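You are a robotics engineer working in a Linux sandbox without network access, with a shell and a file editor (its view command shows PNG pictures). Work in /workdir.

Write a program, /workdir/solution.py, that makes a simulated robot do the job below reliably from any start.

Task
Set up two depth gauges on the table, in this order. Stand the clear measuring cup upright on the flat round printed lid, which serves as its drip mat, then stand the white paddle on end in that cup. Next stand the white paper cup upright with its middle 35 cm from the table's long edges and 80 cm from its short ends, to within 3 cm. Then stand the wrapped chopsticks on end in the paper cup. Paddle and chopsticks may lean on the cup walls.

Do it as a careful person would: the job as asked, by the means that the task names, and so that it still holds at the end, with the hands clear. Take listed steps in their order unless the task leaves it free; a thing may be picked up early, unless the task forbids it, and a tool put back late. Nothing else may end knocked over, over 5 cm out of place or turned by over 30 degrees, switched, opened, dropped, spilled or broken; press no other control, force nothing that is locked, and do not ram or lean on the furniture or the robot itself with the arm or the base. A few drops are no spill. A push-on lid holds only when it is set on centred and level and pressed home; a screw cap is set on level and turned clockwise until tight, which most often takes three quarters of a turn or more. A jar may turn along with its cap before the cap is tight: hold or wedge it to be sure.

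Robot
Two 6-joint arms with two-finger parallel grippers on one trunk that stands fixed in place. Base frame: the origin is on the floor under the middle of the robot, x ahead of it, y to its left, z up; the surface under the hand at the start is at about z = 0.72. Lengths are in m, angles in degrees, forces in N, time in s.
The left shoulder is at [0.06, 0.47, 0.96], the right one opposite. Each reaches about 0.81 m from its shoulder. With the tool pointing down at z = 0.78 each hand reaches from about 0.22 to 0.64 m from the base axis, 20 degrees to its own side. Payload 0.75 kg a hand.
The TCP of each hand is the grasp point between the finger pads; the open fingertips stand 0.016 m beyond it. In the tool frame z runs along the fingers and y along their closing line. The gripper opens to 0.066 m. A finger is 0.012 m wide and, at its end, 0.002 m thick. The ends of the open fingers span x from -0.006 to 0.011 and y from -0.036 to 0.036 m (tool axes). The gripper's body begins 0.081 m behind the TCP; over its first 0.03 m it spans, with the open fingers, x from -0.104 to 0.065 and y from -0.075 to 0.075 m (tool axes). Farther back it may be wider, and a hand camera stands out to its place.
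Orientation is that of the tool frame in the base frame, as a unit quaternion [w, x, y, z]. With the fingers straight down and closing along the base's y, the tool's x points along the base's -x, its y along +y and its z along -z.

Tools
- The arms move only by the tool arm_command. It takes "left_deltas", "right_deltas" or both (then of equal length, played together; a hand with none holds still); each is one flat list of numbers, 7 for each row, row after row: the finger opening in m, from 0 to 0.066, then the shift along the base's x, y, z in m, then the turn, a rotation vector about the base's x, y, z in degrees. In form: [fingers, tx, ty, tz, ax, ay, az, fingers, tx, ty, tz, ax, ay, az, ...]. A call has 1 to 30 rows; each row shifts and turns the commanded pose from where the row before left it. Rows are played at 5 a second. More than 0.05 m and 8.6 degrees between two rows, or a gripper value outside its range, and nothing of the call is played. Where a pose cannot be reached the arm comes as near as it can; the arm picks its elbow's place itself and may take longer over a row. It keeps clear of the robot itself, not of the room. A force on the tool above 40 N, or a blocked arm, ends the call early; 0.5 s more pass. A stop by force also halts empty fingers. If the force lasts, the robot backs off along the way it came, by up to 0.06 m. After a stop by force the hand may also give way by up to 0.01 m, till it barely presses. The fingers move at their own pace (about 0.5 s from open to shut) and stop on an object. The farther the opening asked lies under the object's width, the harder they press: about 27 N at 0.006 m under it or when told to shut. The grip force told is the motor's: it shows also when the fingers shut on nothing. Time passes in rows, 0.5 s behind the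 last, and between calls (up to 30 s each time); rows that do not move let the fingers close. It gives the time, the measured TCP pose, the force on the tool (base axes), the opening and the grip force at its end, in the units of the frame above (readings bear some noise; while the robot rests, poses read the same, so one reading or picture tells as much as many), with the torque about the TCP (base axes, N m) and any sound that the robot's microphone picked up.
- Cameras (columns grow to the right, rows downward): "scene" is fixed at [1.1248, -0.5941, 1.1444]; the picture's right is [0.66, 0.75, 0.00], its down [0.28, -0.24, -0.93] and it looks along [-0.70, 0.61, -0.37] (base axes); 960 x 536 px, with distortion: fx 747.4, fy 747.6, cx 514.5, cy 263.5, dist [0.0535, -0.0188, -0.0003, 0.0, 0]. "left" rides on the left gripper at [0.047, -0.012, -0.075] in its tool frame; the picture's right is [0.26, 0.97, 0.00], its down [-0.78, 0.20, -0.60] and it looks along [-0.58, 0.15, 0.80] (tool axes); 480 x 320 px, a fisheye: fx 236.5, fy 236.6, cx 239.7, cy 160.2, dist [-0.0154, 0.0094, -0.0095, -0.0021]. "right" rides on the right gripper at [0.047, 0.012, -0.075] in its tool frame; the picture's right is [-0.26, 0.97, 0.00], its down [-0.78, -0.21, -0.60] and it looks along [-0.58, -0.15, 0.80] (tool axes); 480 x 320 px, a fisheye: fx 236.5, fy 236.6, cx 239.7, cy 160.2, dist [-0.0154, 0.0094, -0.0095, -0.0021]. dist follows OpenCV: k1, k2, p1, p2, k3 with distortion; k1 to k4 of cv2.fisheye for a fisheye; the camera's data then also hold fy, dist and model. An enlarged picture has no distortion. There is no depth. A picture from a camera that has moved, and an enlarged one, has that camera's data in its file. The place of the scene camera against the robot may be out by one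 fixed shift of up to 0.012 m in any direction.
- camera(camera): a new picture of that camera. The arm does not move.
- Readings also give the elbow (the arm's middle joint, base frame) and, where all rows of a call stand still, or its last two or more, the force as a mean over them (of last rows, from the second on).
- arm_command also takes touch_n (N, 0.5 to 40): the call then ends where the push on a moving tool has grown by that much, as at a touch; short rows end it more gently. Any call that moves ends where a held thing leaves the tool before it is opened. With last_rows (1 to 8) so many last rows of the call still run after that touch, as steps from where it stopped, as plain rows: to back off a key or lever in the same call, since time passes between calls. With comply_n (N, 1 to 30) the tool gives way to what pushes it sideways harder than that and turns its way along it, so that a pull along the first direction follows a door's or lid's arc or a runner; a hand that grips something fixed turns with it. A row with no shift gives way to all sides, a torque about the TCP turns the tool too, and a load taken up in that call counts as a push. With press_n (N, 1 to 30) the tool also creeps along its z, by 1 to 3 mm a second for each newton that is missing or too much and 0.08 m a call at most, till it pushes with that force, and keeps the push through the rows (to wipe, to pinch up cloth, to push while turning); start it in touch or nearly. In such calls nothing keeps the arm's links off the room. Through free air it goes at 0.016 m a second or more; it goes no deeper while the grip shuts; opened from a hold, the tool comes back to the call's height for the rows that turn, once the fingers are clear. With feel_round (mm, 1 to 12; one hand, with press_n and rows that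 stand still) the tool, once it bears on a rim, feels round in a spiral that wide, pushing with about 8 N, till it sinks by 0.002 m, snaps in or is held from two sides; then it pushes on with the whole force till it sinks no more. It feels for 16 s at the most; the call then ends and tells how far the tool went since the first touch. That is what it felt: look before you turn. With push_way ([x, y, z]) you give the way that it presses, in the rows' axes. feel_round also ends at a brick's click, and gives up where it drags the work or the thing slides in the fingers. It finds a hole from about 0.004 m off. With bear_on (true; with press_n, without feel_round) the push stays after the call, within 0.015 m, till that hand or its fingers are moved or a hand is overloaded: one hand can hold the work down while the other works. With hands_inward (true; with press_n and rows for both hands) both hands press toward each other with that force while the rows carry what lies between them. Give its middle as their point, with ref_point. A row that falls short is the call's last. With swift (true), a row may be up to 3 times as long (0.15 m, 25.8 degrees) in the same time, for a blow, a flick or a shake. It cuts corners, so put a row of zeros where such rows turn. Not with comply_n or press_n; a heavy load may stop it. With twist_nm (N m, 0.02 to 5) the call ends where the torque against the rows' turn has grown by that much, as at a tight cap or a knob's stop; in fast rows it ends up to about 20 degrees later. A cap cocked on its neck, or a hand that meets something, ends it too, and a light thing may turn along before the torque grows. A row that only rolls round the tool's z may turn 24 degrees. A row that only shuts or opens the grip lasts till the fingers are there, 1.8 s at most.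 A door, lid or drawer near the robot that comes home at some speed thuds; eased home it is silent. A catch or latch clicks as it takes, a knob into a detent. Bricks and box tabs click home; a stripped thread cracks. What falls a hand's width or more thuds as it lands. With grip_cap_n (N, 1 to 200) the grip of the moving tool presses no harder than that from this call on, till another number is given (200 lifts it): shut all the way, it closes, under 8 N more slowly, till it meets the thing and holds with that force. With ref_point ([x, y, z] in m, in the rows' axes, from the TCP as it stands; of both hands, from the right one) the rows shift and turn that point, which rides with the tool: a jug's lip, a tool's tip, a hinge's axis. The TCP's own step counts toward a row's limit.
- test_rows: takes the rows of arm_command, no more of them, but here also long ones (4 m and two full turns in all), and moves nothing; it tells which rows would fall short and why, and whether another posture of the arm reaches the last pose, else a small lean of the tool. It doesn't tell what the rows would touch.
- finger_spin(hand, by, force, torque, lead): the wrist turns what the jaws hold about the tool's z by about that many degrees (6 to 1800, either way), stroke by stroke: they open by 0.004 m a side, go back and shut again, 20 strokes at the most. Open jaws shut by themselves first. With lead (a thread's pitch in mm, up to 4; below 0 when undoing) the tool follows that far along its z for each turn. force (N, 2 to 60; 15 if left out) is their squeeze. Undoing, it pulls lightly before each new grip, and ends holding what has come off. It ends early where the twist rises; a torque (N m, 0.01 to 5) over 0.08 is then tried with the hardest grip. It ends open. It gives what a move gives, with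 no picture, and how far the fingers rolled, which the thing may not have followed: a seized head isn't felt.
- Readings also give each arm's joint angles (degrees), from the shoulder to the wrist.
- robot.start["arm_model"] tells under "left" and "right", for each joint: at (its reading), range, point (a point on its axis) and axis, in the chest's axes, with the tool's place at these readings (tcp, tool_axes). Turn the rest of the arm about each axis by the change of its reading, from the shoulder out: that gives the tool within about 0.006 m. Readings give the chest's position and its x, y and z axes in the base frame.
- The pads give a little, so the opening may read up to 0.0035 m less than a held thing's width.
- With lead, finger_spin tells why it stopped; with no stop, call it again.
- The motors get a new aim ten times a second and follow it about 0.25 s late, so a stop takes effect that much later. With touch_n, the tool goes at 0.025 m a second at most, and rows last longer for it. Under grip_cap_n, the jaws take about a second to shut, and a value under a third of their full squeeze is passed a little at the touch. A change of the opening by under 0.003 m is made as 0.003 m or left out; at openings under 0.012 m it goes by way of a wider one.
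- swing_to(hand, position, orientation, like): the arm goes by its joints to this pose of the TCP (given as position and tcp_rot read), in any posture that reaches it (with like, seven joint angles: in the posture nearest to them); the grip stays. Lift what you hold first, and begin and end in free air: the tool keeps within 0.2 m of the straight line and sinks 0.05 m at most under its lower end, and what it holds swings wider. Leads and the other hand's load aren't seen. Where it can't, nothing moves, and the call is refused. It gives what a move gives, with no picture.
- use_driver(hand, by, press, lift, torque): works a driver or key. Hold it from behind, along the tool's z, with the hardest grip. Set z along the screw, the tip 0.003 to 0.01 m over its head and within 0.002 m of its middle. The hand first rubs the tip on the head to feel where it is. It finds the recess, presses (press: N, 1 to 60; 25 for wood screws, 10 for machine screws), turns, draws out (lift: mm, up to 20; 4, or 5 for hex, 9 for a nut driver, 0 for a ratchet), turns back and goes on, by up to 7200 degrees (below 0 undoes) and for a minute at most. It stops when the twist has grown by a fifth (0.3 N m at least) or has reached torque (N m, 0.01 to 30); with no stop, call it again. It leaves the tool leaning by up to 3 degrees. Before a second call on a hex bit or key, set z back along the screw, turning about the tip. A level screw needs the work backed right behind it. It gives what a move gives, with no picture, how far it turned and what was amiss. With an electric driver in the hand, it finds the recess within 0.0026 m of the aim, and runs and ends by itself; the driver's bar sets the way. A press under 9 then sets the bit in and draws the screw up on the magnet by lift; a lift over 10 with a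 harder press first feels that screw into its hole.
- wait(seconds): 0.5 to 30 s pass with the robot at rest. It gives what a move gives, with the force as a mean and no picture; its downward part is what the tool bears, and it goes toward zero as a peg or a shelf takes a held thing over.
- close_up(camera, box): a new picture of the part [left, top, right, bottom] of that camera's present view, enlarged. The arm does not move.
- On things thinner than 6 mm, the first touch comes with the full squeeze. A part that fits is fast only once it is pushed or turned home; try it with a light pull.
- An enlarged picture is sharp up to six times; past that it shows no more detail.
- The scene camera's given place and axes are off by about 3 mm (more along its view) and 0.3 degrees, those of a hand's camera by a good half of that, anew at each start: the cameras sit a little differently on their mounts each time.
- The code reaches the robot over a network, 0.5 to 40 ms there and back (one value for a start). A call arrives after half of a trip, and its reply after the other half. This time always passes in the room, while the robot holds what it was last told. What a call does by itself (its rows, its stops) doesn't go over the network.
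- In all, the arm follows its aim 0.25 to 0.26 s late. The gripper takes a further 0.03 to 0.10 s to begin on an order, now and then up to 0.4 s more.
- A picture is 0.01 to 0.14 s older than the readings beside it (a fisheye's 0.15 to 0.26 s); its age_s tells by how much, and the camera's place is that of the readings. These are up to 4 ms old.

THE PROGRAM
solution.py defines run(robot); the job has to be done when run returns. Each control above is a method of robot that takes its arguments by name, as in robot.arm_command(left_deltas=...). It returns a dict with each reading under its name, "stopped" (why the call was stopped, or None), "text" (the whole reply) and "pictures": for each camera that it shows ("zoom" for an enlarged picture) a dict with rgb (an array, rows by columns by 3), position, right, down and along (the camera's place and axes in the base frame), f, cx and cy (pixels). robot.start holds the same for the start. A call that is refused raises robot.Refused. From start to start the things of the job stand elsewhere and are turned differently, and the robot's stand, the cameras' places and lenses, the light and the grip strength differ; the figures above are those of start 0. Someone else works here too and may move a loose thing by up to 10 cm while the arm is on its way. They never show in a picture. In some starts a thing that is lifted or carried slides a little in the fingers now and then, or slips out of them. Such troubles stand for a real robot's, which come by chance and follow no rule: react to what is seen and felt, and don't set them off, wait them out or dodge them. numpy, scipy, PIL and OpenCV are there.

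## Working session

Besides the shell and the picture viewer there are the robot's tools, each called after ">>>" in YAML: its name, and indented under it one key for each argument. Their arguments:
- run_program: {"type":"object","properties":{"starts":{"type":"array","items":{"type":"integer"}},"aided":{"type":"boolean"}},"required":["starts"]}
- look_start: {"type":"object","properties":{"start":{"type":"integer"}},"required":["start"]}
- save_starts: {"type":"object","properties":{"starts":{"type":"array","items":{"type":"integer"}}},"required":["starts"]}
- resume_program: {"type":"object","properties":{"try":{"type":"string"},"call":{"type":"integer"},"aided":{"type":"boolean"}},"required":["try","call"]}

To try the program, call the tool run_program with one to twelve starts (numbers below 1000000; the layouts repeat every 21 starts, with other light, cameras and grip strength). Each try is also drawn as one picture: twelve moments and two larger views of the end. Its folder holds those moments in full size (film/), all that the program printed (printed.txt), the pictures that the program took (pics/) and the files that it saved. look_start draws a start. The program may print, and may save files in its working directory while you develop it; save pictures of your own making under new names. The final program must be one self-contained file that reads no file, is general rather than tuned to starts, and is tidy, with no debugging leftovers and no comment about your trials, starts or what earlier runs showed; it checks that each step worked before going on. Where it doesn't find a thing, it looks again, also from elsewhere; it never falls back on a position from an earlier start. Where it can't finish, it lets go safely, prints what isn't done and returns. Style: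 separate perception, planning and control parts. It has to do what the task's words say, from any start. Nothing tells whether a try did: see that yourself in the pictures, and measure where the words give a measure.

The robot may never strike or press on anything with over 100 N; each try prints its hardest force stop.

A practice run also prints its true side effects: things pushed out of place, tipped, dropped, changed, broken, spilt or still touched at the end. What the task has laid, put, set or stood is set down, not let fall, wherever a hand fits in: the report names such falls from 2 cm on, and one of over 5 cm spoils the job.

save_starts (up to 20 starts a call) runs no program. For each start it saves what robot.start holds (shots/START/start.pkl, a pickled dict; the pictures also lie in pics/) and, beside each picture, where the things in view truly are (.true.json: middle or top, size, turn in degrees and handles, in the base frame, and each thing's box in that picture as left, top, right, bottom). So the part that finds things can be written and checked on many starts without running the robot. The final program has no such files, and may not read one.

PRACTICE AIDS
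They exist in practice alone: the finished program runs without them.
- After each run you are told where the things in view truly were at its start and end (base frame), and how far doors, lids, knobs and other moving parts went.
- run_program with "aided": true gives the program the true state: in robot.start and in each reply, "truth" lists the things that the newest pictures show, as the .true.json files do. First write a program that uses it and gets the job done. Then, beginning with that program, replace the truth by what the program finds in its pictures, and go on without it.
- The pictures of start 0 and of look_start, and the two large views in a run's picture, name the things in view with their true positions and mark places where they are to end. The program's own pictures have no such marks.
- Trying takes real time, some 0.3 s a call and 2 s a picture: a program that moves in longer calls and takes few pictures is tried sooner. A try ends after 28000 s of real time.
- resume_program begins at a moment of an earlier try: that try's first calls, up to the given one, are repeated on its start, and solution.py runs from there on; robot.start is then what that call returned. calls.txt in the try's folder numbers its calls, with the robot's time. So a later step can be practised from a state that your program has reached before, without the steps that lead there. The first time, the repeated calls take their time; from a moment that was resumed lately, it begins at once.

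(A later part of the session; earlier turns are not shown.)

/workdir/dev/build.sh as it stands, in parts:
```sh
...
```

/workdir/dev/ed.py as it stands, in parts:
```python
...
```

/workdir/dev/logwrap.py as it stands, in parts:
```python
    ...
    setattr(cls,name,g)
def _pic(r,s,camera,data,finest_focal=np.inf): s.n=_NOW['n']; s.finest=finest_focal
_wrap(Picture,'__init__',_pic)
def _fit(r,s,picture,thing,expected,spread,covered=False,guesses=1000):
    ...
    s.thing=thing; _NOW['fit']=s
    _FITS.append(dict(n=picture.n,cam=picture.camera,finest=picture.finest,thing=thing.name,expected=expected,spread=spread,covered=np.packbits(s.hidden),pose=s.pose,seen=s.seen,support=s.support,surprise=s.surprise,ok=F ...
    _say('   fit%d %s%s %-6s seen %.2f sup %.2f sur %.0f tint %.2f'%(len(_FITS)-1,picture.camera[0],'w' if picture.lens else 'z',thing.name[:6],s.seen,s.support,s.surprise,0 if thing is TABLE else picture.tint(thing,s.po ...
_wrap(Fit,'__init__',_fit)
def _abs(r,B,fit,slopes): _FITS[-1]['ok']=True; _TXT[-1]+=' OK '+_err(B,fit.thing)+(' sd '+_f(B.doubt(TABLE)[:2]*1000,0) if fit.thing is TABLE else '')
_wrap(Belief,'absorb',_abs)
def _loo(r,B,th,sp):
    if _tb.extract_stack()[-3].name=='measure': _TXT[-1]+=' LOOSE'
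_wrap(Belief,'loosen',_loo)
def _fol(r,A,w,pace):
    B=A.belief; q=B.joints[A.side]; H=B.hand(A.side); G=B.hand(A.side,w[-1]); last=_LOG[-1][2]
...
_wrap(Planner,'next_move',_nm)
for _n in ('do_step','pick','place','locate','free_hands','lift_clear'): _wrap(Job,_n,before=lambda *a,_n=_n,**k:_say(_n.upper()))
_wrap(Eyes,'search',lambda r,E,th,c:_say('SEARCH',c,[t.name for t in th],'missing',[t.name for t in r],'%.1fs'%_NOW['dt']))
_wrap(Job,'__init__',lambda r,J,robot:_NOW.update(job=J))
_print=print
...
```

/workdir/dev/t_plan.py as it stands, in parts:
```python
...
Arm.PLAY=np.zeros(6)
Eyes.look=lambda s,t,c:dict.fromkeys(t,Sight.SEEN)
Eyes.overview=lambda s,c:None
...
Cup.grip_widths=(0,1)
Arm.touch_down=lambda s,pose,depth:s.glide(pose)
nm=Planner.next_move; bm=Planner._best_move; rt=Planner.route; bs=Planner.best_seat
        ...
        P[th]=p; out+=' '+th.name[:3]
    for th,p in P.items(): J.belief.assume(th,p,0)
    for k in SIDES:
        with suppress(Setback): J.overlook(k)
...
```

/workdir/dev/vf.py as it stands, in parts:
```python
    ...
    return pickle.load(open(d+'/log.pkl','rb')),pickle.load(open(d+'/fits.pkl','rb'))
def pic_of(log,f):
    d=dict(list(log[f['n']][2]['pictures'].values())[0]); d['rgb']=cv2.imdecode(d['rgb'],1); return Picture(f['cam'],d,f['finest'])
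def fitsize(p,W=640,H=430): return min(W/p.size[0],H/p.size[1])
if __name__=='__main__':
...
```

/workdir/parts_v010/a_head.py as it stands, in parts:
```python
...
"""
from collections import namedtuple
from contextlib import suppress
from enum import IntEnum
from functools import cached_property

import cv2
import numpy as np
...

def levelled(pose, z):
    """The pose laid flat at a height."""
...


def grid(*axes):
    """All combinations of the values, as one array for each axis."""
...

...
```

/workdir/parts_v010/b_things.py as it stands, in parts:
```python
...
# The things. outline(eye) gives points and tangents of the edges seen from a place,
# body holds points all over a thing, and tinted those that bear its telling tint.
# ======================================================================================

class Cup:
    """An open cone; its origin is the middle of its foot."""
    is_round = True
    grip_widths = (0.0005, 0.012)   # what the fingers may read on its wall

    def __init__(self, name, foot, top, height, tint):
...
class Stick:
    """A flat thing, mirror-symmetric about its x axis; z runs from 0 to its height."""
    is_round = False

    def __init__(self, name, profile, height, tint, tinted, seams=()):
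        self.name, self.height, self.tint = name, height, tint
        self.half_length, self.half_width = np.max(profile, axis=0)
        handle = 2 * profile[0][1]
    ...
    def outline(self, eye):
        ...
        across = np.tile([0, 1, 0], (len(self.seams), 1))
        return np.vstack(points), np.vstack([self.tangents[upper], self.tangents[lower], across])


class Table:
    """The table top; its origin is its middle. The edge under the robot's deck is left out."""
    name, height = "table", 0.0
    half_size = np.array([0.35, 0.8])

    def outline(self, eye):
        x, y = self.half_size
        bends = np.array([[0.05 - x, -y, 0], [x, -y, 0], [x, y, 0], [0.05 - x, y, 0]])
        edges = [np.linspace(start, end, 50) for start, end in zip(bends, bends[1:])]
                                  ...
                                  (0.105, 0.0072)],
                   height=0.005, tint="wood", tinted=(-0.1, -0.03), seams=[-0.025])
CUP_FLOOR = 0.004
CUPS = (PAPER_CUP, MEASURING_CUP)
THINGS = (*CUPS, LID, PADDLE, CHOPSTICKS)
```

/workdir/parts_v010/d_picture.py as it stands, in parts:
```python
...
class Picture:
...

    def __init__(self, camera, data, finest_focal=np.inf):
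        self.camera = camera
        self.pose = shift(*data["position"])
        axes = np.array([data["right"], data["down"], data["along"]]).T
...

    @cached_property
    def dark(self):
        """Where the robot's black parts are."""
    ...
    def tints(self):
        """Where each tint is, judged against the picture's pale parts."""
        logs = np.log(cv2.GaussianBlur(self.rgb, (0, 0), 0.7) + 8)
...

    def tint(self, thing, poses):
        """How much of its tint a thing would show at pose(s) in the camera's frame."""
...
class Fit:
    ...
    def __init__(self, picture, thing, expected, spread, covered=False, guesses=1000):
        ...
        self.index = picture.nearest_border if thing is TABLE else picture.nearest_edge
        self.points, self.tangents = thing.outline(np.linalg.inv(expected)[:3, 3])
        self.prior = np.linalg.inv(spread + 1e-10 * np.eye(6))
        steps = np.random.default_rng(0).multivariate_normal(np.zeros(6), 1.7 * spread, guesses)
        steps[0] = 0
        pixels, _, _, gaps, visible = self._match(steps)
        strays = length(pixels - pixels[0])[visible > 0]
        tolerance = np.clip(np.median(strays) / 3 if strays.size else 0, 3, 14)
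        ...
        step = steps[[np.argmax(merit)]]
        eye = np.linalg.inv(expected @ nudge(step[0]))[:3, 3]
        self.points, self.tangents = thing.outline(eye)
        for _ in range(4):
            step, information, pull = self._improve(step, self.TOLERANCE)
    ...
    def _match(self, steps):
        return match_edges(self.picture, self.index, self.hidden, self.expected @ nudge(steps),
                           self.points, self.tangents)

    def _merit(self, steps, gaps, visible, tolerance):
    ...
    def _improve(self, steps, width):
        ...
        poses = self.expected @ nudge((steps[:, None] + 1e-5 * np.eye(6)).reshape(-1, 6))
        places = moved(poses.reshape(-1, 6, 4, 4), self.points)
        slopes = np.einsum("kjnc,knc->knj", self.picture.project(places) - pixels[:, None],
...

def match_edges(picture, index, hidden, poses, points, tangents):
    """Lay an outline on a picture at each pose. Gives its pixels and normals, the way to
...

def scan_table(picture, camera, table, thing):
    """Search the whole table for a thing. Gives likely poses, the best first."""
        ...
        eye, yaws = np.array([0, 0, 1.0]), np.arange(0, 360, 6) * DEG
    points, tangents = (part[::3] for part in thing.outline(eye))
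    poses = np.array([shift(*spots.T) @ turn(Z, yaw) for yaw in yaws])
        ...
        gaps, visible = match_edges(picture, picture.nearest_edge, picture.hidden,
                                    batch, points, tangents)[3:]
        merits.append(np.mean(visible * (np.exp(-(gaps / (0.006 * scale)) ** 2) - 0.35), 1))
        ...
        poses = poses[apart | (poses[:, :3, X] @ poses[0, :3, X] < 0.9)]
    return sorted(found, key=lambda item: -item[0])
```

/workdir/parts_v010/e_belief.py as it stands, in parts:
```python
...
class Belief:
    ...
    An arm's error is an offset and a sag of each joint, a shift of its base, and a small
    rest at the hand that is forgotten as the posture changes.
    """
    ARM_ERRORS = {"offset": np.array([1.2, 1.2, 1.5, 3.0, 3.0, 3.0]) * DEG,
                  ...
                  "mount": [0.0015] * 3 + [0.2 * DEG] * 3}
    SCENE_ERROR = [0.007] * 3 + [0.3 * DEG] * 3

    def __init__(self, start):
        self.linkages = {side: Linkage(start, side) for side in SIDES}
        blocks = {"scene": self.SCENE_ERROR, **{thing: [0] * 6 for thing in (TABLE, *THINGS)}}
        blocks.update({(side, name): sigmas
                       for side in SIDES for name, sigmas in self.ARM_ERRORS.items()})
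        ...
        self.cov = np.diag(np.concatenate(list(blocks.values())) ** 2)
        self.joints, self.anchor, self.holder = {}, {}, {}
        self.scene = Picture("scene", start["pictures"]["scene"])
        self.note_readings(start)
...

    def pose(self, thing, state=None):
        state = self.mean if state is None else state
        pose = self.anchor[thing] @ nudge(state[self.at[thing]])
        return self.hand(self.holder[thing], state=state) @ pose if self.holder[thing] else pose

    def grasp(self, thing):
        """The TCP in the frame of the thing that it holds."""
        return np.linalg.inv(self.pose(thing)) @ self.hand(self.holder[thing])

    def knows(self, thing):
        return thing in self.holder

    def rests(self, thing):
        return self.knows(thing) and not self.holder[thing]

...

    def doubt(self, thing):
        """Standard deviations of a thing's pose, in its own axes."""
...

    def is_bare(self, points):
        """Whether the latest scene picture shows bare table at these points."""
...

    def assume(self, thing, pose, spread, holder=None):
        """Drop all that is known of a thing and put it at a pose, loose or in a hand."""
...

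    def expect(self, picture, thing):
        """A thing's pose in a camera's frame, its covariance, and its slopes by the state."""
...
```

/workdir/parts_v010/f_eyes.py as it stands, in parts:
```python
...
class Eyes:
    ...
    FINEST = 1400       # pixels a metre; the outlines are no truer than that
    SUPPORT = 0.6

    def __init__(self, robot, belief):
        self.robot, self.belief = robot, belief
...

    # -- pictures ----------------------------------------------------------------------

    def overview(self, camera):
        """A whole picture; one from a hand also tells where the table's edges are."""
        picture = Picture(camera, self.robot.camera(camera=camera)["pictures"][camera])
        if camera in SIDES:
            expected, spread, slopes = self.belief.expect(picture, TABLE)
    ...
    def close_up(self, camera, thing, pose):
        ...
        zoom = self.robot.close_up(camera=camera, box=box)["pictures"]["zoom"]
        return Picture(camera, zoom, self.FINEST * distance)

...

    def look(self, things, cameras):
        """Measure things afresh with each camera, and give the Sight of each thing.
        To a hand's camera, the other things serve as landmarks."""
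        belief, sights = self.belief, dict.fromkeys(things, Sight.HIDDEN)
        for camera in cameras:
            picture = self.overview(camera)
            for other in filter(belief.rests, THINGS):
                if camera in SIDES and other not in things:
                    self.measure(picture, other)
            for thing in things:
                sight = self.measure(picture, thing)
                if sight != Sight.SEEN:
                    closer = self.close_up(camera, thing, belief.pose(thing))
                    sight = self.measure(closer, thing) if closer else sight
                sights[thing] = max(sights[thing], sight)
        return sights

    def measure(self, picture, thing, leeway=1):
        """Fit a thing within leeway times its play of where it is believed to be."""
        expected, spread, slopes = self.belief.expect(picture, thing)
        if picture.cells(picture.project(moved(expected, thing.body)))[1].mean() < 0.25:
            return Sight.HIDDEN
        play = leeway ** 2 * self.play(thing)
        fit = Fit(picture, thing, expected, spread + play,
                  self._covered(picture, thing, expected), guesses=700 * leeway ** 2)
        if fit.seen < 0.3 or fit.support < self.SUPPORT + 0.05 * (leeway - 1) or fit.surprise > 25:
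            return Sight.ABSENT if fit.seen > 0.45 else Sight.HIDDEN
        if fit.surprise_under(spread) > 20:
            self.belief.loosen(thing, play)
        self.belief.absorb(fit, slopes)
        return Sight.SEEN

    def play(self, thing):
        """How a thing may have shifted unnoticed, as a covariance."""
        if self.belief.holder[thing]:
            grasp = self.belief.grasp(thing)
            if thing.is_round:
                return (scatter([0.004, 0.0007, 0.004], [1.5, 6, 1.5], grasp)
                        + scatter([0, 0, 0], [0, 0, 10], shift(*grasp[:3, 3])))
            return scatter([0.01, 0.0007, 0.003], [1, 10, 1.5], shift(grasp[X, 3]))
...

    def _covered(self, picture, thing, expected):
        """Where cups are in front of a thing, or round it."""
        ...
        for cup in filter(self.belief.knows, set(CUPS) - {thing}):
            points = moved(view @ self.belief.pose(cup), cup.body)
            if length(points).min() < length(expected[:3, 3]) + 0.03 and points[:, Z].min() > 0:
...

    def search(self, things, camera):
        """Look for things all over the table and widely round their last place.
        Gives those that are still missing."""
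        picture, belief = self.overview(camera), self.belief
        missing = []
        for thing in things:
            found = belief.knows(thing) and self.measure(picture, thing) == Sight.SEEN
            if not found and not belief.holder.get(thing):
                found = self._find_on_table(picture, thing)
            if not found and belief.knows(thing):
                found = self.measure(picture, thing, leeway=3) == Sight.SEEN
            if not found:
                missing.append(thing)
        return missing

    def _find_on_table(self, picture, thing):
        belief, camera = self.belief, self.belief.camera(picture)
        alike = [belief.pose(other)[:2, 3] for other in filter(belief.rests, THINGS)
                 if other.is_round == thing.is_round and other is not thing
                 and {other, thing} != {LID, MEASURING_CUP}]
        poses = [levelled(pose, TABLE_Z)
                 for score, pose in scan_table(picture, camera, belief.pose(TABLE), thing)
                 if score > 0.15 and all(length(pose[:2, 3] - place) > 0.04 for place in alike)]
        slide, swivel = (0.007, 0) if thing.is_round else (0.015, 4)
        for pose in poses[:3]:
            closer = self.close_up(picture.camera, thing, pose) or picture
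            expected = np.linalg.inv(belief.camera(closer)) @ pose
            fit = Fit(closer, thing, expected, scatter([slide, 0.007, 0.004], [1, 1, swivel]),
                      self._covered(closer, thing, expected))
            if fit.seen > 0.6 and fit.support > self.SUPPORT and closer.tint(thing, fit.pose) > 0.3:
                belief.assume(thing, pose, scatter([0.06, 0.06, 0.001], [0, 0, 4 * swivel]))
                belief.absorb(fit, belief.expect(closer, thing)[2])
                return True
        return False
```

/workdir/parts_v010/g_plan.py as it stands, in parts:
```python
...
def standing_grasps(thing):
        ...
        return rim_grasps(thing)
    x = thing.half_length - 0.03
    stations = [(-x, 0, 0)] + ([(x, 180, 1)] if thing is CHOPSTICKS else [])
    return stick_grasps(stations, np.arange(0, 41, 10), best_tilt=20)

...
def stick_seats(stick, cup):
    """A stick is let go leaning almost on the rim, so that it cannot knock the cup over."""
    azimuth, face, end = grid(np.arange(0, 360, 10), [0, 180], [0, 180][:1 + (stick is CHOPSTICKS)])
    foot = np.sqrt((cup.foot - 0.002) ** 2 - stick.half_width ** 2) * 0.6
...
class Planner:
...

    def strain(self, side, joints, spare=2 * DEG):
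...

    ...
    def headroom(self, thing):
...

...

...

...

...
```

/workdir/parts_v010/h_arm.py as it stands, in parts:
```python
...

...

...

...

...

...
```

```bash
cd /workdir/dev && cat > /tmp/e1.py <<'E'
import sys; sys.path.insert(0,'/workdir/dev')
from ed import *
cut('a','def levelled(pose, z):','def grid(','''def lowest(points):
    return points[points[:, Z].argmin()]


''')
# things
sub('b','''    def __init__(self, name, profile, height, tint, tinted, seams=()):
        self.name, self.height, self.tint = name, height, tint
''','''    def __init__(self, name, profile, height, tint, tinted, seams=(), reversible=False):
        self.name, self.height, self.tint = name, height, tint
        self.ends = (0, 180) if reversible else (0,)    # bearings of the ends it may stand on
''')
sub('b','''        return np.vstack(points), np.vstack([self.tangents[upper], self.tangents[lower], across])
''','''        return np.vstack(points), np.vstack([self.tangents[upper], self.tangents[lower], across])

    def leaning_poses(self, cup, wall_gap=0.0, rim_gap=0.0):
        """Poses in a cup, all the way round, from the foot of the wall to the opposite rim."""
        azimuth, face, end = grid(np.arange(0, 360, 10), [0, 180], self.ends)
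        foot = cup.foot - 0.002 - 0.35 * self.half_width - wall_gap
        lean = np.arctan2(foot + cup.top - 0.007 - rim_gap, cup.height - cup.floor)
        return (turn(Z, azimuth * DEG) @ shift(-foot, 0, cup.floor + self.height * np.sin(lean) / 2)
                @ turn(Y, lean) @ turn(Z, face * DEG) @ turn(Y, np.pi / 2)
                @ shift(-self.half_length, 0, -self.height / 2) @ turn(Z, end * DEG))
''')
sub('b','''    is_round = True
    grip_widths''','''    is_round = True
    floor = 0.004
    grip_widths''')
sub('b','''seams=[-0.025])
CUP_FLOOR = 0.004
CUPS = (PAPER_CUP, MEASURING_CUP)
THINGS = (*CUPS, LID, PADDLE, CHOPSTICKS)''','''seams=[-0.025], reversible=True)
CUPS = (PAPER_CUP, MEASURING_CUP)
THINGS = (PAPER_CUP, LID, MEASURING_CUP, PADDLE, CHOPSTICKS)    # in the order of searching''')
# picture
sub('d','''    def __init__(self, camera, data, finest_focal=np.inf):
        self.camera = camera
''','''    def __init__(self, camera, data, white=None, finest_focal=np.inf):
        self.camera, self.white = camera, white
''')
cut('d','''        """Where each tint is, judged against''','''    def tint(self''','''        """Where each tint is, judged against the camera's white."""
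        logs = np.log((cv2.GaussianBlur(self.rgb, (0, 0), 0.7) + 8) / (self.white + 8))
        red, green, blue = np.moveaxis(logs, -1, 0)
        return {"green": cv2.dilate(np.uint8(green - red > 0.07), np.ones((5, 5))),
                "wood": red - blue > 0.18, "cream": (red - blue > 0.015) & (red - blue < 0.18),
                "clear": np.abs(green - red) < 0.07}

''')
sub('d','''        pixels, _, _, gaps, visible = self._match(steps)
        strays''','''        self.span = 0
        pixels, _, _, gaps, visible = self._match(steps)
        strays''') if 0 else None
sub('d','''        steps = np.random.default_rng(0)''','''        self.stretch = length(project_outline(picture, expected, *self.outline)[1]).mean()
        steps = np.random.default_rng(0)''')
sub('d','''        self.points, self.tangents = thing.outline(np.linalg.inv(expected)[:3, 3])''','''        self.outline = thing.outline(np.linalg.inv(expected)[:3, 3])''')
sub('d','''        eye = np.linalg.inv(expected @ nudge(step[0]))[:3, 3]
        self.points, self.tangents = thing.outline(eye)
''','''        self.outline = thing.outline(np.linalg.inv(expected @ nudge(step[0]))[:3, 3])
''')
sub('d','''                           self.points, self.tangents)
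''','''                           self.outline, self.stretch)
''')
sub('d','places = moved(poses.reshape(-1, 6, 4, 4), self.points)','places = moved(poses.reshape(-1, 6, 4, 4), self.outline[0])')
cut('d','def match_edges(','def scan_table(','''def project_outline(picture, poses, points, tangents):
    pixels = picture.project(moved(poses, points))
    return pixels, picture.project(moved(poses, points + 1e-4 * tangents)) - pixels


def match_edges(picture, index, hidden, poses, outline, least_stretch=0):
    """Lay an outline on a picture at each pose. Gives its pixels and normals, the way to
    the nearest like edge along the normal, the distance to it, and how much of the
    outline each point shows: nothing if it is out of view, else 1 on average, or less
    where the pose shrinks the outline under the least stretch."""
    pixels, along = project_outline(picture, poses, *outline)
    stretch = length(along) + 1e-12
    normals = along[..., ::-1] * [1, -1] / stretch[..., None]
    bins = np.round(heading(normals) * picture.BINS / np.pi).astype(int) % picture.BINS
    cells, inside = picture.cells(pixels)
    way = index[(bins, *cells)] - pixels
    shares = stretch / np.maximum(stretch.mean(-1, keepdims=True), least_stretch)
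    visible = shares * (inside & ~hidden[cells])
    return pixels, normals, np.sum(way * normals, -1), length(way), visible


''')
sub('d','points, tangents = (part[::3] for part in thing.outline(eye))','outline = [part[::3] for part in thing.outline(eye)]')
sub('d','batch, points, tangents)[3:]','batch, outline)[3:]')
# belief
sub('e','''    rest at the hand that is forgotten as the posture changes.
''','''    rest at the hand that is forgotten as the posture changes. A thing's holder is a hand,
    the cup that it stands in, or None. Things that have not been seen where they are
    believed to be are in doubted.
''')
sub('e','''        self.joints, self.anchor, self.holder = {}, {}, {}
''','''        self.joints, self.doubted = {}, set(THINGS)
        self.anchor, self.holder = {TABLE: shift(0.52, 0, TABLE_Z)}, {TABLE: None}
''')
sub('e','''[0.3 * DEG] * 3

''','''[0.3 * DEG] * 3
    TABLE_ERROR = [0.07, 0.1, 0, 0, 0, 3 * DEG]

''')
sub('e','''        blocks = {"scene": self.SCENE_ERROR, **{thing: [0] * 6 for thing in (TABLE, *THINGS)}}
''','''        blocks = {"scene": self.SCENE_ERROR, TABLE: self.TABLE_ERROR}
        blocks.update(dict.fromkeys(THINGS, [0] * 6))
''')
cut('e','    def pose(self, thing, state=None):','    def grasp(','''    def pose(self, thing, state=None):
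        state = self.mean if state is None else state
        frame = self._frame(self.holder[thing], state)
        return frame @ self.anchor[thing] @ nudge(state[self.at[thing]])

    def _frame(self, holder, state=None):
        if holder in SIDES:
            return self.hand(holder, state=state)
        return self.pose(holder, state) if holder else np.eye(4)

    def points(self, thing):
        return moved(self.pose(thing), thing.body)

''')
cut('e','    def doubt(self, thing):','    def is_bare','''    def sigmas(self, thing):
        """Standard deviations of a thing's pose, in its own axes."""
        return np.sqrt(np.diag(self.cov)[self.at[thing]])

    def play(self, thing):
        """How a thing may shift unnoticed, as a covariance."""
        holder = self.holder[thing]
        if holder in CUPS:
            cup = np.linalg.inv(self.anchor[thing])
            return scatter([0.0015] * 3, [1.5, 1.5, 9], cup) + scatter([0, 0, 0], [12, 0, 0])
        if holder and thing.is_round:
            grasp = self.grasp(thing)
            return (scatter([0.004, 0.0007, 0.004], [1.5, 6, 1.5], grasp)
                    + scatter([0, 0, 0], [0, 0, 10], shift(*grasp[:3, 3])))
        if holder:
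            return scatter([0.01, 0.0007, 0.003], [1, 10, 1.5], shift(self.grasp(thing)[X, 3]))
        if thing.is_round:
            return scatter([0.007, 0.007, 0.0005], [0, 0, 0])
        return scatter([0.015, 0.007, 0.0005], [0, 0, 4])

    def distance(self, thing, point):
        """How far a point is from a thing's origin, seen from above."""
        return length(self.pose(thing)[:2, 3] - point[:2]) if self.knows(thing) else np.inf

    def cup_under(self, stick):
        foot = lowest(self.points(stick))
        return next((cup for cup in CUPS if self.distance(cup, foot) < cup.top), None)

    def grounded(self, thing, pose):
        """The pose set level on what is under it, the lid or the table."""
        on_lid = thing is not LID and self.distance(LID, pose[:3, 3]) < LID.radius
        return shift(*pose[:2, 3], TABLE_Z + on_lid * LID.height) @ turn(Z, heading(pose[:3, X]))

''')
cut('e','    def assume(self','    def expect(','''    def assume(self, thing, pose, holder=None):
        """Forget all that is known of a thing and take it to be about at a pose."""
        at = self.at[thing]
        self.mean[at] = self.cov[at] = self.cov[:, at] = 0
        self.holder[thing], self.anchor[thing] = holder, np.linalg.inv(self._frame(holder)) @ pose
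        self.loosen(thing)
        self.doubted.add(thing)

    def loosen(self, thing, leeway=1):
        """Allow for a thing having moved by so many times its play."""
        self.cov[self.at[thing], self.at[thing]] += leeway ** 2 * self.play(thing)

    def lean(self, stick, cup, pose):
        """A stick comes to rest in a cup, on the side that it leans to at a pose."""
        rests = self.pose(cup) @ stick.leaning_poses(cup)
        self.assume(stick, rests[np.argmax(rests[:, :3, X] @ pose[:3, X])], holder=cup)

    def let_go(self, thing):
        """A thing leaves the fingers and settles on what is under it."""
        cup = None if thing.is_round else self.cup_under(thing)
        if cup:
            self.lean(thing, cup, self.pose(thing))
        else:
            self.assume(thing, self.grounded(thing, self.pose(thing)))

''')
# eyes
cut('f','''    SUPPORT = 0.6

    def __init__''','''    # -- pictures''','''    SUPPORT = 0.6       # the least that a fit needs; one that is unlikely needs more

    def __init__(self, robot, belief):
        self.robot, self.belief = robot, belief
        self.lenses = {name: Picture(name, robot.start["pictures"][name]) for name in CAMERAS}
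        self.whites = {name: lens.table_colour() for name, lens in self.lenses.items()}
        self.mounts = {side: np.linalg.inv(belief.hand(side)) @ self.lenses[side].pose
                       for side in SIDES}

''')
sub('d','''    @cached_property
    def tints(self):''','''    def table_colour(self):
        return np.median(self.rgb[self.top if self.top.any() else ~self.dark], axis=0)

    @cached_property
    def tints(self):''')
sub('f','''        picture = Picture(camera, self.robot.camera(camera=camera)["pictures"][camera])
''','''        data = self.robot.camera(camera=camera)["pictures"][camera]
        picture = Picture(camera, data, self.whites[camera])
''')
sub('f','Picture(camera, zoom, self.FINEST * distance)','Picture(camera, zoom, self.whites[camera], self.FINEST * distance)')
cut('f','    def look(self','    def _covered(','''    def look(self, things, cameras):
        """Measure things afresh with each camera, and give those that none has seen.
        To a hand's camera, the other things serve as landmarks."""
        belief, sights = self.belief, dict.fromkeys(things, Sight.HIDDEN)
        for camera in cameras:
            picture = self.overview(camera)
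            for other in filter(belief.rests, THINGS):
                if camera in SIDES and other not in things:
                    self.measure(picture, other)
            for thing in things:
                sight = self.measure(picture, thing)
                if sight != Sight.SEEN:
                    closer = self.close_up(camera, thing, belief.pose(thing))
                    sight = self.measure(closer, thing) if closer else sight
                sights[thing] = max(sights[thing], sight)
        belief.doubted.update(thing for thing in things if sights[thing] == Sight.ABSENT)
        return [thing for thing in things if sights[thing] != Sight.SEEN]

    def measure(self, picture, thing, leeway=1):
        """Fit a thing within leeway times its play of where it is believed to be."""
        belief = self.belief
        expected, spread, slopes = belief.expect(picture, thing)
        if picture.cells(picture.project(moved(expected, thing.body)))[1].mean() < 0.25:
            return Sight.HIDDEN
        fit = Fit(picture, thing, expected, spread + leeway ** 2 * belief.play(thing),
                  self._covered(picture, thing, expected), guesses=1000 * leeway ** 2)
        has_moved = fit.surprise_under(spread) > 20
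        needed = self.SUPPORT + 0.01 * fit.surprise + has_moved * (0.04 + 0.03 * leeway)
        if fit.seen < 0.3 or fit.support < needed:
            return Sight.ABSENT if fit.seen > 0.4 else Sight.HIDDEN
        if belief.holder[thing] in CUPS:
            belief.lean(thing, belief.holder[thing], belief.camera(picture) @ fit.pose)
        else:
            belief.loosen(thing, has_moved * leeway)
            belief.absorb(fit, slopes)
        belief.doubted.discard(thing)
        return Sight.SEEN

''')
sub('f','points = moved(view @ self.belief.pose(cup), cup.body)','points = moved(view, self.belief.points(cup))')
cut('f','    def search(self',None,'''    def search(self, things, camera):
        """Look for things all over the table and widely round their last place."""
        picture = self.overview(camera)
        for thing in things:
            known = self.belief.knows(thing)
            if known and self.measure(picture, thing) == Sight.SEEN:
                continue
            if self.belief.holder.get(thing) not in SIDES and self._find_on_table(picture, thing):
                continue
            if known:
                self._find_nearby(picture, thing)

    def _find_nearby(self, picture, thing):
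        belief, holder = self.belief, self.belief.holder[thing]
        if holder not in CUPS:
            self.measure(picture, thing, leeway=3)
            return
        pose = belief.pose(thing)
        for angle in (30, -30, 60, -60, 90, -90, 120, -120, 150, -150, 180, 0):
            belief.lean(thing, holder, turn(Z, angle * DEG) @ pose)
            if self.measure(picture, thing) == Sight.SEEN:
                return

    def _find_on_table(self, picture, thing):
        belief, camera = self.belief, self.belief.camera(picture)
        alike = [other for other in set(THINGS) - belief.doubted
                 if other.is_round == thing.is_round and {other, thing} != {LID, MEASURING_CUP}]
        poses = [belief.grounded(thing, pose)
                 for pose in scan_table(picture, camera, belief.pose(TABLE), thing)
                 if all(belief.distance(other, pose[:3, 3]) > 0.04 for other in alike)]
        slide, swivel = (0.007, 0) if thing.is_round else (0.015, 4)
        for pose in poses[:3]:
            closer = self.close_up(picture.camera, thing, pose) or picture
            expected = np.linalg.inv(belief.camera(closer)) @ pose
            fit = Fit(closer, thing, expected, scatter([slide, 0.007, 0.004], [1, 1, swivel]),
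                      self._covered(closer, thing, expected))
            if fit.seen > 0.6 and fit.support > self.SUPPORT and closer.tint(thing, fit.pose) > 0.3:
                belief.assume(thing, pose)
                belief.loosen(thing, leeway=3)
                belief.absorb(fit, belief.expect(closer, thing)[2])
                belief.doubted.discard(thing)
                return True
        return False


''')
sub('d','''    return sorted(found, key=lambda item: -item[0])''','''    return [pose for score, pose in sorted(found, key=lambda item: -item[0]) if score > 0.15]''')
# planning
sub('g','''    x = thing.half_length - 0.03
    stations = [(-x, 0, 0)] + ([(x, 180, 1)] if thing is CHOPSTICKS else [])
''','''    x = thing.half_length - 0.03
    stations = [(-x, 0, 0), (x, 180, 1)][:len(thing.ends)]
''')
cut('g','''    azimuth, face, end = grid(np.arange(0, 360, 10)''','''

# =====''','''    poses = stick.leaning_poses(cup, wall_gap=0.012, rim_gap=0.008)
    return Seats(cup, poses, np.zeros(len(poses)), cup.height - cup.floor + CARRY)
''')
sub('g','def strain(self, side, joints, spare=2 * DEG):','def strain(self, side, joints, spare=RESERVE / 3):')
sub('g','np.where(margin.min(-1) > spare, cost, np.inf)','np.where((margin > spare).all(-1), cost, np.inf)')
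sub('g','foot = min(moved(self.belief.pose(thing), thing.body), key=lambda point: point[Z])','foot = lowest(self.belief.points(thing))')
cut('g','    def _things_but(','    def _arm_points','''    def _things_but(self, spared):
        """Points all over the other things, but for a stick that rides in a carried cup."""
        holder = self.belief.holder
        return np.vstack([np.empty((0, 3))] + [
            self.belief.points(thing) for thing in filter(self.belief.knows, THINGS)
            if thing is not spared and not holder.get(holder[thing])])

''')
sub('g','''        needed = min(0.015, 0.8 * room[0, 0, 0], 0.8 * room[0, -1, -1])
''','''        needed = min(0.018, room[0, 0, 0], room[0, -1, -1]) - 0.003
''')
sub('g','''        detours = (random.normal([0, 0, 1], 1, (tries, 1, 3)) + random.normal(0, 0.3, (tries, 2, 3)))
''','''        detours = random.normal([0, 0, 1], 1, (tries, 1, 3)) + random.normal(0, 0.3, (tries, 2, 3))
''')
sub('g','''            lowest = moved(belief.hand(side, samples) @ np.linalg.inv(belief.grasp(load)), load.body)
            burden += 20 * (lowest[..., Z].min(-1) - TABLE_Z)
''','''            poses = belief.hand(side, samples) @ np.linalg.inv(belief.grasp(load))
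            burden += 20 * (moved(poses, load.body)[..., Z].min(-1) - TABLE_Z)
''')
cut('g','''            tops = (self.belief.pose(base)''','''    def _seat_costs''','''            tops = self.belief.pose(base) @ seats.poses @ shift(x=-thing.half_length)
            for place in (TABLE, PAPER_CUP):
                distances = np.array([self.belief.distance(place, top[:3, 3]) for top in tops])
                seats.cost[:] += 5 * np.exp(-(distances / 0.14) ** 2)
        return seats

    def free_seats(self, thing, around):
        """Free places on the table near a point. The chopsticks, which may have to wait
        for the paper cup, keep off its place."""
        table, taken = self.belief.pose(TABLE), self._things_but(thing)
        if thing is CHOPSTICKS:
            taken = np.vstack([taken, moved(table, PAPER_CUP.body)])
        offsets = np.linspace(-0.16, 0.16, 5)
        x, y, yaw = grid(around[X] + offsets, around[Y] + offsets, np.arange(0, 360, 30) * DEG)
        poses = shift(x, y, TABLE_Z) @ turn(Z, yaw)
        room = gap(moved(np.linalg.inv(poses), taken), (thing.body.min(0), thing.body.max(0)))
        bare = self.belief.is_bare(moved(poses, thing.body)).all(-1)
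        cost = 2 * np.exp(-room / 0.04) + 1.5 * ~bare
        poses = np.linalg.inv(table) @ poses
        inside = TABLE.half_size - np.abs(moved(poses, thing.body)[..., :2])
        free = (room > 0.03) & (inside.min((1, 2)) > 0.05)
        return Seats(TABLE, poses[free], cost[free], CARRY)

''')
cut('g','''        if cost > 1.5 * self.RELAY_COST:''','''    def best_seat''','''        if cost > 1.5 * self.RELAY_COST:
            relays = self._relay_seats(thing, grasps, seats)
            cost, move = min((cost, move), self._best_move(thing, shifting_grasps(thing), relays),
                             key=lambda option: option[0])
        if not np.isfinite(cost):
            raise Setback(f"neither hand can bring the {thing.name} to the {base.name}")
        return move

    def _relay_seats(self, thing, grasps, seats):
        """Free places between the arms, each with the cost of the move on from there."""
        relays = self.free_seats(thing, around=(0.42, 0.0))
        origins = self.belief.pose(TABLE) @ relays.poses
        square = np.isclose(grasps.reach, grasps.hold).all((1, 2))
        grasps = Grasps(*(part[square] for part in grasps))
        onward = [self._move_costs(side, thing, origins, grasps, seats) for side in SIDES]
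        cost = relays.cost + np.min(onward, axis=(0, 2)) + self.RELAY_COST
        good = np.argsort(cost)[:100]
        return relays._replace(poses=relays.poses[good], cost=cost[good])

''')
sub('h','self.belief.drop(load)','self.belief.let_go(load)')
E
python3 /tmp/e1.py && cat > ../parts/i_job.py <<'E'
# ======================================================================================
# The job
# ======================================================================================

Step = namedtuple("Step", "base words")


class Job:
    """Puts each thing on its base, checking by sight and starting over after a setback."""
    STEPS = {MEASURING_CUP: Step(LID, "upright on the lid"),
             PADDLE: Step(MEASURING_CUP, "on end in the measuring cup"),
             PAPER_CUP: Step(TABLE, "upright in the middle of the table"),
             CHOPSTICKS: Step(PAPER_CUP, "on end in the paper cup")}
    ATTEMPTS = 9
    # How far off its mark a cup may stand when it has just been set down, and later on.
    SLACK, LATER_SLACK = 0.013, 0.018
    # Places of the left hand (x, y, z, turn) that overlook the table; it rests at the first.
    LOOKOUTS = ((0.32, 0.55, 1.1, 0), (0.36, 0.40, 1.0, -50), (0.42, 0.62, 0.98, 40),
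                (0.30, 0.22, 1.03, -20), (0.45, 0.30, 1.0, -110))

    def __init__(self, robot):
        self.belief = Belief(robot.start)
        self.eyes = Eyes(robot, self.belief)
        self.planner = Planner(self.belief)
        self.arms = {side: Arm(robot, self.belief, self.planner, side) for side in SIDES}
        self.to_do = list(self.STEPS)

    # -- steps -------------------------------------------------------------------------

    def run(self):
        """Always work at the first open step, so that one that comes undone is done again."""
        attempts = Counter()
        self.take_stock()
        while self.to_do and attempts[self.to_do[0]] < self.ATTEMPTS:
            attempts[self.to_do[0]] += 1
            self.attempt(self.to_do[0])
            self.take_stock()
            if not self.to_do:      # it has to hold with the hands clear, too
                self.free_hands()
                self.take_stock()
        self.free_hands()
        for thing in self.to_do:
            print(f"Not done: the {thing.name} {self.STEPS[thing].words}.")

    def attempt(self, thing):
        base = self.STEPS[thing].base
        try:
            self.require(thing, base)
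            move = self.planner.next_move(thing, base)
            self.pick(move)
            self.deliver(move)
            self.planner.whim = 0
        except Setback as setback:
            print(f"Setback: {setback}.")
            self.planner.whim += 0.5
            self.free_hands()

    def take_stock(self):
        self.survey()
        self.locate()
        self.to_do = [thing for thing in self.STEPS if not self.is_seated(thing)]

    def is_seated(self, thing):
        belief, base = self.belief, self.STEPS[thing].base
        if {thing, base} & belief.doubted:
            return False
        if base in CUPS:
            return belief.holder[thing] is base
        slack = self.SLACK if thing in self.to_do else self.LATER_SLACK
        return belief.rests(thing) and belief.distance(base, belief.pose(thing)[:3, 3]) < slack

    # -- looking -----------------------------------------------------------------------

    def overlook(self, side, lookout=0):
        x, y, z, yaw = self.LOOKOUTS[lookout]
        mirror = 1 if side == "left" else -1
        pose = shift(x, y * mirror, z) @ turn(Z, yaw * mirror * DEG) @ turn(Y, np.pi)
        if length(step_between(self.arms[side].pose, pose)) > 0.1:
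            self.arms[side].travel(pose)

    def survey(self):
        """See the table's edges from several sides, which also shows the arms' errors."""
        for lookouts in ((2, 1, 0), (4, 3, 2, 0)):
            if self.belief.sigmas(TABLE)[:2].max() > 0.008:
                for side in self.tour(lookouts):
                    self.eyes.overview(side)

    def tour(self, lookouts):
        """Take the empty hands from lookout to lookout; yields the one that has arrived."""
        for lookout, side in product(lookouts, SIDES):
            if not self.belief.load(side):
                with suppress(Setback):
                    self.overlook(side, lookout)
                yield side

    def locate(self):
        """Check on all things. Search for those that are not where they were believed to
        be, from other places if need be."""
        unseen = list(filter(self.belief.knows, THINGS))
        for camera in CAMERAS:
            unseen = unseen and self.eyes.look(unseen, [camera])
        cameras = chain(CAMERAS, self.tour((3, 4, 1, 2, 0)))
        while self.belief.doubted and (camera := next(cameras, None)):
            self.eyes.search([thing for thing in THINGS if thing in self.belief.doubted], camera)

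    def require(self, *things):
        for thing in things:
            if thing in self.belief.doubted:
                raise Setback(f"lost sight of the {thing.name}")

    def confirm(self, side, thing):
        """Insist on seeing a thing where it is believed to be."""
        self.belief.doubted.add(thing)
        self.eyes.look([thing], [side, "scene"])
        self.require(thing)

    def watch_load(self, side, base=TABLE):
        """See how a thing lies in the fingers now, and that its base is still in place."""
        belief, thing = self.belief, self.belief.load(side)
        belief.loosen(thing, leeway=0.3)
        self.eyes.look([thing] if base is TABLE else [thing, base], [side, "scene"])
        for camera in (side, "scene"):
            if thing in belief.doubted:
                self.eyes.search([thing], camera)
        self.require(base)
        if base in CUPS:
            self.require(thing)
            if not self.is_seated(base):
                raise Setback(f"the {base.name} is no longer in its place")

    # -- handling ----------------------------------------------------------------------

    def pick(self, move):
        side, thing, arm, belief = move.side, move.thing, self.arms[move.side], self.belief

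        def aim(height=0.0):
            return shift(z=height) @ belief.pose(thing) @ move.reach

        self.overlook(other_side(side))
        arm.travel(aim(HOVER))
        self.confirm(side, thing)
        arm.glide(aim(0.035 if thing.is_round else 0.025), within=0.004)
        self.confirm(side, thing)
        arm.opening = thing.opening
        if thing.is_round:
            arm.glide(aim(), within=0.002)
        else:
            arm.touch_down(aim(), firmly=True)
        arm.set_fingers(0)
        if not thing.grip_widths[0] < arm.width < thing.grip_widths[1]:
            raise Setback(f"the fingers have missed the {thing.name}")
        depth = (belief.holder[thing] or TABLE).height
        belief.assume(thing, arm.pose @ np.linalg.inv(move.hold), holder=side)
        arm.rise(depth + CARRY)
        self.watch_load(side)

    def deliver(self, move):
        """Seat the held thing. After a setback, keep hold of it and aim anew, unless its
        base is lost or an earlier step has come undone."""
        for retries in (2, 1, 0):
            try:
                return self.place(move.side, move.seats)
            except Setback as setback:
                if not (retries and self.belief.load(move.side)):
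                    raise
                self.lift_clear(move.side)
                self.take_stock()
                if self.to_do[0] is not move.thing or move.seats.base in self.belief.doubted:
                    raise
                print(f"Setback: {setback}.")
                self.planner.whim += 0.5

    def place(self, side, seats):
        belief, arm, thing, base = self.belief, self.arms[side], self.belief.load(side), seats.base
        seat = self.planner.best_seat(side, seats)

        def aim(height=0.0):
            return shift(z=height) @ belief.pose(base) @ seat @ belief.grasp(thing)

        arm.travel(aim(seats.descent))
        self.watch_load(side, base)
        arm.glide(aim(seats.descent - 0.012), within=0.004)
        self.watch_load(side, base)
        if base in CUPS:
            arm.glide(aim(), within=0.004)
            self.eyes.look([base], [side, "scene"])
            self.require(base)
            if belief.cup_under(thing) is not base:
                raise Setback(f"the {base.name} is no longer under the {thing.name}")
        else:
            arm.touch_down(aim())
        arm.release()
        arm.rise(max(HOVER, seats.descent))
        arm.set_fingers(Arm.OPEN)
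        self.eyes.look([thing], [side])

    def lift_clear(self, side):
        """Raise a load till it is clear of what lies under it."""
        height = CARRY - self.planner.headroom(self.belief.load(side))
        if height > 0.01:
            self.arms[side].rise(height)

    def put_down(self, side):
        """Set a load down on a free place or, failing that, on what is right under it."""
        arm, thing = self.arms[side], self.belief.load(side)
        with suppress(Setback):
            self.lift_clear(side)
            self.place(side, self.planner.free_seats(thing, self.belief.pose(thing)[:2, 3]))
        if self.belief.load(side):
            with suppress(Setback):
                arm.touch_down(shift(z=-self.planner.headroom(thing)) @ arm.pose)

    def free_hands(self):
        """Let go safely of what is held, and take the hands away."""
        for side, arm in self.arms.items():
            if self.belief.load(side):
                self.put_down(side)
            with suppress(Setback):
                if arm.opening < Arm.OPEN:
                    arm.release()
                if arm.opening < Arm.OPEN or self.planner.room(side, arm.joints) < 0.02:
                    arm.rise(HOVER)
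            arm.opening = Arm.OPEN
            with suppress(Setback):
                self.overlook(side)


def run(robot):
    Job(robot).run()
E
cat > /tmp/e2.py <<'E'
import sys; sys.path.insert(0,'/workdir/dev')
from ed import *
sub('a','from collections import namedtuple','from collections import Counter, namedtuple')
sub('a','from functools import cached_property\n','from functools import cached_property\nfrom itertools import chain, product\n')
sub('b','''    floor = 0.004
    grip_widths = (0.0005, 0.012)   # what the fingers may read on its wall
''','''    floor = 0.004
    opening, grip_widths = 0.028, (0.0005, 0.012)
''')
sub('b','''    is_round = False
''','''    is_round = False
    opening = 0.044
''')
sub('b','''that bear its telling tint.
''','''that bear its telling tint.
# The fingers come down on it with its opening, and read within grip_widths on it.
''')
sub('h','''    @property
    def pose(self):''','''    @property
    def joints(self):
        return self.belief.joints[self.side]

    @property
    def pose(self):''')
sub('h','start, height = self.belief.joints[self.side], self.pose[Z, 3]','start, height = self.joints, self.pose[Z, 3]')
sub('h','''        end = self.belief.joints[self.side]
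        self.lead = np.where(np.abs(end - start) > 0.5 * DEG, self.lead,
                             np.clip(aims[-1] - end, -self.PLAY, self.PLAY))''','''        self.lead = np.where(np.abs(self.joints - start) > 0.5 * DEG, self.lead,
                             np.clip(aims[-1] - self.joints, -self.PLAY, self.PLAY))''')
sub('h','''    # -- rows ---''','''    def release(self):
        load = self.belief.load(self.side)
        if load:
            self.belief.let_go(load)
        self.set_fingers(max(self.opening, (load or Cup).opening))

    # -- rows ---''')
p='/workdir/dev/logwrap.py'
sub(p,"def _pic(r,s,camera,data,finest_focal=np.inf)","def _pic(r,s,camera,data,white=None,finest_focal=np.inf)")
sub(p,"B.doubt(TABLE)","B.sigmas(TABLE)")
cut(p,"def _loo(","def _fol(",'''def _loo(r,B,th,leeway=1):
    if leeway and _tb.extract_stack()[-3].name=='measure': _TXT[-1]+=' LOOSE'
_wrap(Belief,'loosen',_loo)
def _lean(r,B,th,cup,pose):
    if _tb.extract_stack()[-3].name=='measure': _TXT[-1]+=' INCUP '+_err(B,th)
_wrap(Belief,'lean',_lean)
''')
sub(p,"held=_NOW['job'].belief.holder.get(thing))","held=getattr(_NOW['job'].belief.holder.get(thing),'name',_NOW['job'].belief.holder.get(thing)))")
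sub(p,"('do_step','pick','place','locate','free_hands','lift_clear')","('pick','place','locate','free_hands','lift_clear','put_down')")
sub(p,"'missing',[t.name for t in r]","'missing',[t.name for t in E.belief.doubted]")
sub(p,"_wrap(Job,'__init__'","_wrap(Job,'take_stock',lambda r,J:_say('TODO',[t.name for t in J.to_do]))\n_wrap(Job,'__init__'")
p='/workdir/dev/vf.py'
cut(p,"def pic_of","def fitsize",'''_W={}
def white_of(log,c):
    k=(id(log),len(log),c)
    if k not in _W:
        d=dict(log[0][2]['pictures'][c]); d['rgb']=cv2.imdecode(d['rgb'],1); _W[k]=Picture(c,d).table_colour()
    return _W[k]
def pic_of(log,f):
    d=dict(list(log[f['n']][2]['pictures'].values())[0]); d['rgb']=cv2.imdecode(d['rgb'],1); return Picture(f['cam'],d,white_of(log,f['cam']),f['finest'])
''')
p='/workdir/dev/t_plan.py'
sub(p,"Eyes.look=lambda s,t,c:dict.fromkeys(t,Sight.SEEN)","Eyes.look=lambda s,t,c:s.belief.doubted.clear() or []")
sub(p,"lambda s,pose,depth:","lambda s,pose,firmly=0:")
sub(p,"    for th,p in P.items(): J.belief.assume(th,p,0)\n","    J.belief.anchor[TABLE]=P.pop(TABLE)\n    for th,p in P.items(): J.belief.assume(th,p)\n")
E
python3 /tmp/e2.py && python3 --version && export OMP_NUM_THREADS=1 OPENBLAS_NUM_THREADS=1 && (python3 t_plan.py 0 11 > o1.txt 2>&1 & python3 t_plan.py 11 21 > o2.txt 2>&1; wait; cat o1.txt o2.txt)
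```

```text
Python 3.13.15
 0 | r mea 0.1 t5 | l padR 11.0/6.8 t0 | r pad 2.4 t0 | r pap 0.4 t6 | l cho 2.9 t10 | room 14 [67, 83, 127, 115, 136] T 152 cpu 4
 1 | r mea 2.6 t45 | l padR 6.6/6.3 t15 | r pad 2.7 t10 | r pap 0.1 t6 | l cho 1.6 t30 | room 23 [72, 75, 131, 68, 150] T 161 cpu 4
 2 | r mea 0.4 t16 | l padR 13.0/7.8 t30 | r pad 1.7 t20 | r pap 0.1 t6 | l cho 3.3 t20 | room 22 [69, 83, 127, 49, 213] T 146 cpu 4
 3 | r mea 1.0 t30 | l padR inf/5.8 t15 | r pad 2.1 t10 | r pap 0.3 t6 | l cho 2.4 t20 | room 16 [60, 79, 130, 61, 167] T 150 cpu 5
 4 | r mea 0.1 t5 | l padR 5.9/5.6 t0 | r pad 1.6 t10 | r pap 0.3 t6 | l cho 2.6 t20 | room 16 [56, 62, 127, 115, 150] T 149 cpu 6
 5 | r mea 0.1 t5 | l padR inf/8.7 t15 | l pad 2.9 t30 | r pap 0.9 t16 | l cho 4.1/5.0 t10 | room 22 [51, 57, 127, 54, 136] T 149 cpu 6
 6 | r mea 0.1 t5 | l padR 10.6/5.2 t0 | r pad 2.1 t10 | r pap 0.4 t6 | l cho 3.4 t0 | room 16 [56, 62, 127, 72, 171] T 144 cpu 6
 7 | r mea 1.0 t30 | l pad 9.2/12.7 t31 sk25 | r pap 2.8 t31 | l cho 1.7 t30 | room 19 [79, 127, 108, 136] T 128 cpu 5
 8 | r mea 2.2 t45 | l padR inf/10.8 t30 sk24 | r pad 1.5 t20 | r pap 1.2 t31 | l cho 2.5 t0 | room 24 [82, 83, 127, 66, 171] T 154 cpu 5
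 9 | r mea 1.0 t30 | r pad 4.8/6.7 t40 sk12 | r pap 0.3 t6 | l cho 2.4 t20 | room 21 [51, 127, 51, 136] T 115 cpu 4
10 | r mea 0.3 t16 | l padR inf/6.1 t0 | r pad 1.7 t20 | r pap 0.1 t6 | l cho 2.1 t20 | room 23 [67, 65, 127, 52, 172] T 146 cpu 5
11 | r mea 0.6 t16 | l padR inf/7.4 t30 | r pad 1.3 t10 | r pap 0.3 t6 | l cho 1.5 t20 | room 21 [66, 84, 130, 68, 150] T 150 cpu 4
12 | r mea 0.1 t5 | l pad 2.5 t20 | r pap 1.5 t31 | l cho 2.4 t20 | room 6 [67, 127, 69, 136] T 127 cpu 3
13 | r mea 2.2 t45 | l padR inf/10.0 t30 sk24 | r pad 1.6 t20 | r pap 0.3 t6 | l cho 1.2 t10 | room 17 [66, 41, 178, 68, 152] T 150 cpu 4
14 | r mea 0.1 t5 | l padR inf/5.2 t15 | r pad 1.4 t10 | r pap 0.4 t6 | r cho 1.5 t30 | room 16 [56, 55, 127, 119, 281] T 138 cpu 4
15 | r mea 0.3 t16 | l pad 4.1/4.4 t20 | l pap 1.1 t31 | l cho 4.1/5.7 t20 | room 18 [67, 182, 38, 149] T 119 cpu 4
16 | r mea 0.4 t5 | l padR inf/6.6 t15 | r pad 1.5 t20 | r papR inf/4.2 t6 | l pap 0.1 t6 | l cho 1.1 t20 | room 23 [51, 78, 160, 61, 66, 151] T 168 cpu 11
17 | r mea 1.4 t30 | l padR inf/6.4 t15 | r pad 1.4 t20 | r pap 0.3 t6 | l cho 1.9 t20 | room 28 [81, 78, 227, 66, 289] T 153 cpu 5
18 | r mea 0.9 t30 | l padR inf/11.4 t31 sk25 | r pad 1.1 t10 | r pap 0.7 t16 | l cho 2.1 t10 | room 16 [51, 79, 127, 63, 172] T 146 cpu 4
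19 | r mea 2.3 t45 | l padR inf/4.8 t15 | r pad 0.9 t20 | r pap 0.7 t16 | l cho 4.7/4.8 t10 sk12 | room 17 [74, 59, 127, 67, 136] T 150 cpu 4
20 | r mea 2.2 t45 | l padR inf/4.6 t15 | r pad 1.2 t10 | r pap 0.3 t6 | l cho 1.2 t10 | room 28 [63, 82, 134, 64, 171] T 146 cpu 5
```

```bash
cd /workdir/dev && ./build.sh && export OMP_NUM_THREADS=1 OPENBLAS_NUM_THREADS=1 && (timeout 500 python3 t_plan.py 21 63 .1 > o1.txt 2>&1 & timeout 500 python3 t_plan.py 63 105 .1 > o2.txt 2>&1; wait; cat o1.txt o2.txt | uniq -c | grep -A1 -E "Setback|Not done|Error" | cut -c1-170; cat o1.txt o2.txt | grep -c room)
```

```text
1637 solution.py
      1 Setback: there is no clear way for the right hand.
      1 24 lid | r mea 0.3 t5 | l pad 5.8/5.9 t20 | r pap 1.6 t31 | l cho 2.4 t20 | room 16 [67, 146, 68, 142] T 132 cpu 4
--
      9 Setback: neither hand can bring the paddle to the measuring cup.
      1 Not done: the paddle on end in the measuring cup.
      1 Not done: the paper cup upright in the middle of the table.
      1 Not done: the chopsticks on end in the paper cup.
      1 59 pad | r mea 1.4 t30 | room 30 [81] T 34 cpu 2
--
      9 Setback: neither hand can bring the paddle to the measuring cup.
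      1 Not done: the paddle on end in the measuring cup.
      1 Not done: the paper cup upright in the middle of the table.
      1 Not done: the chopsticks on end in the paper cup.
      1 84 pad | r mea 0.1 t5 | room 30 [67] T 32 cpu 2
84
```

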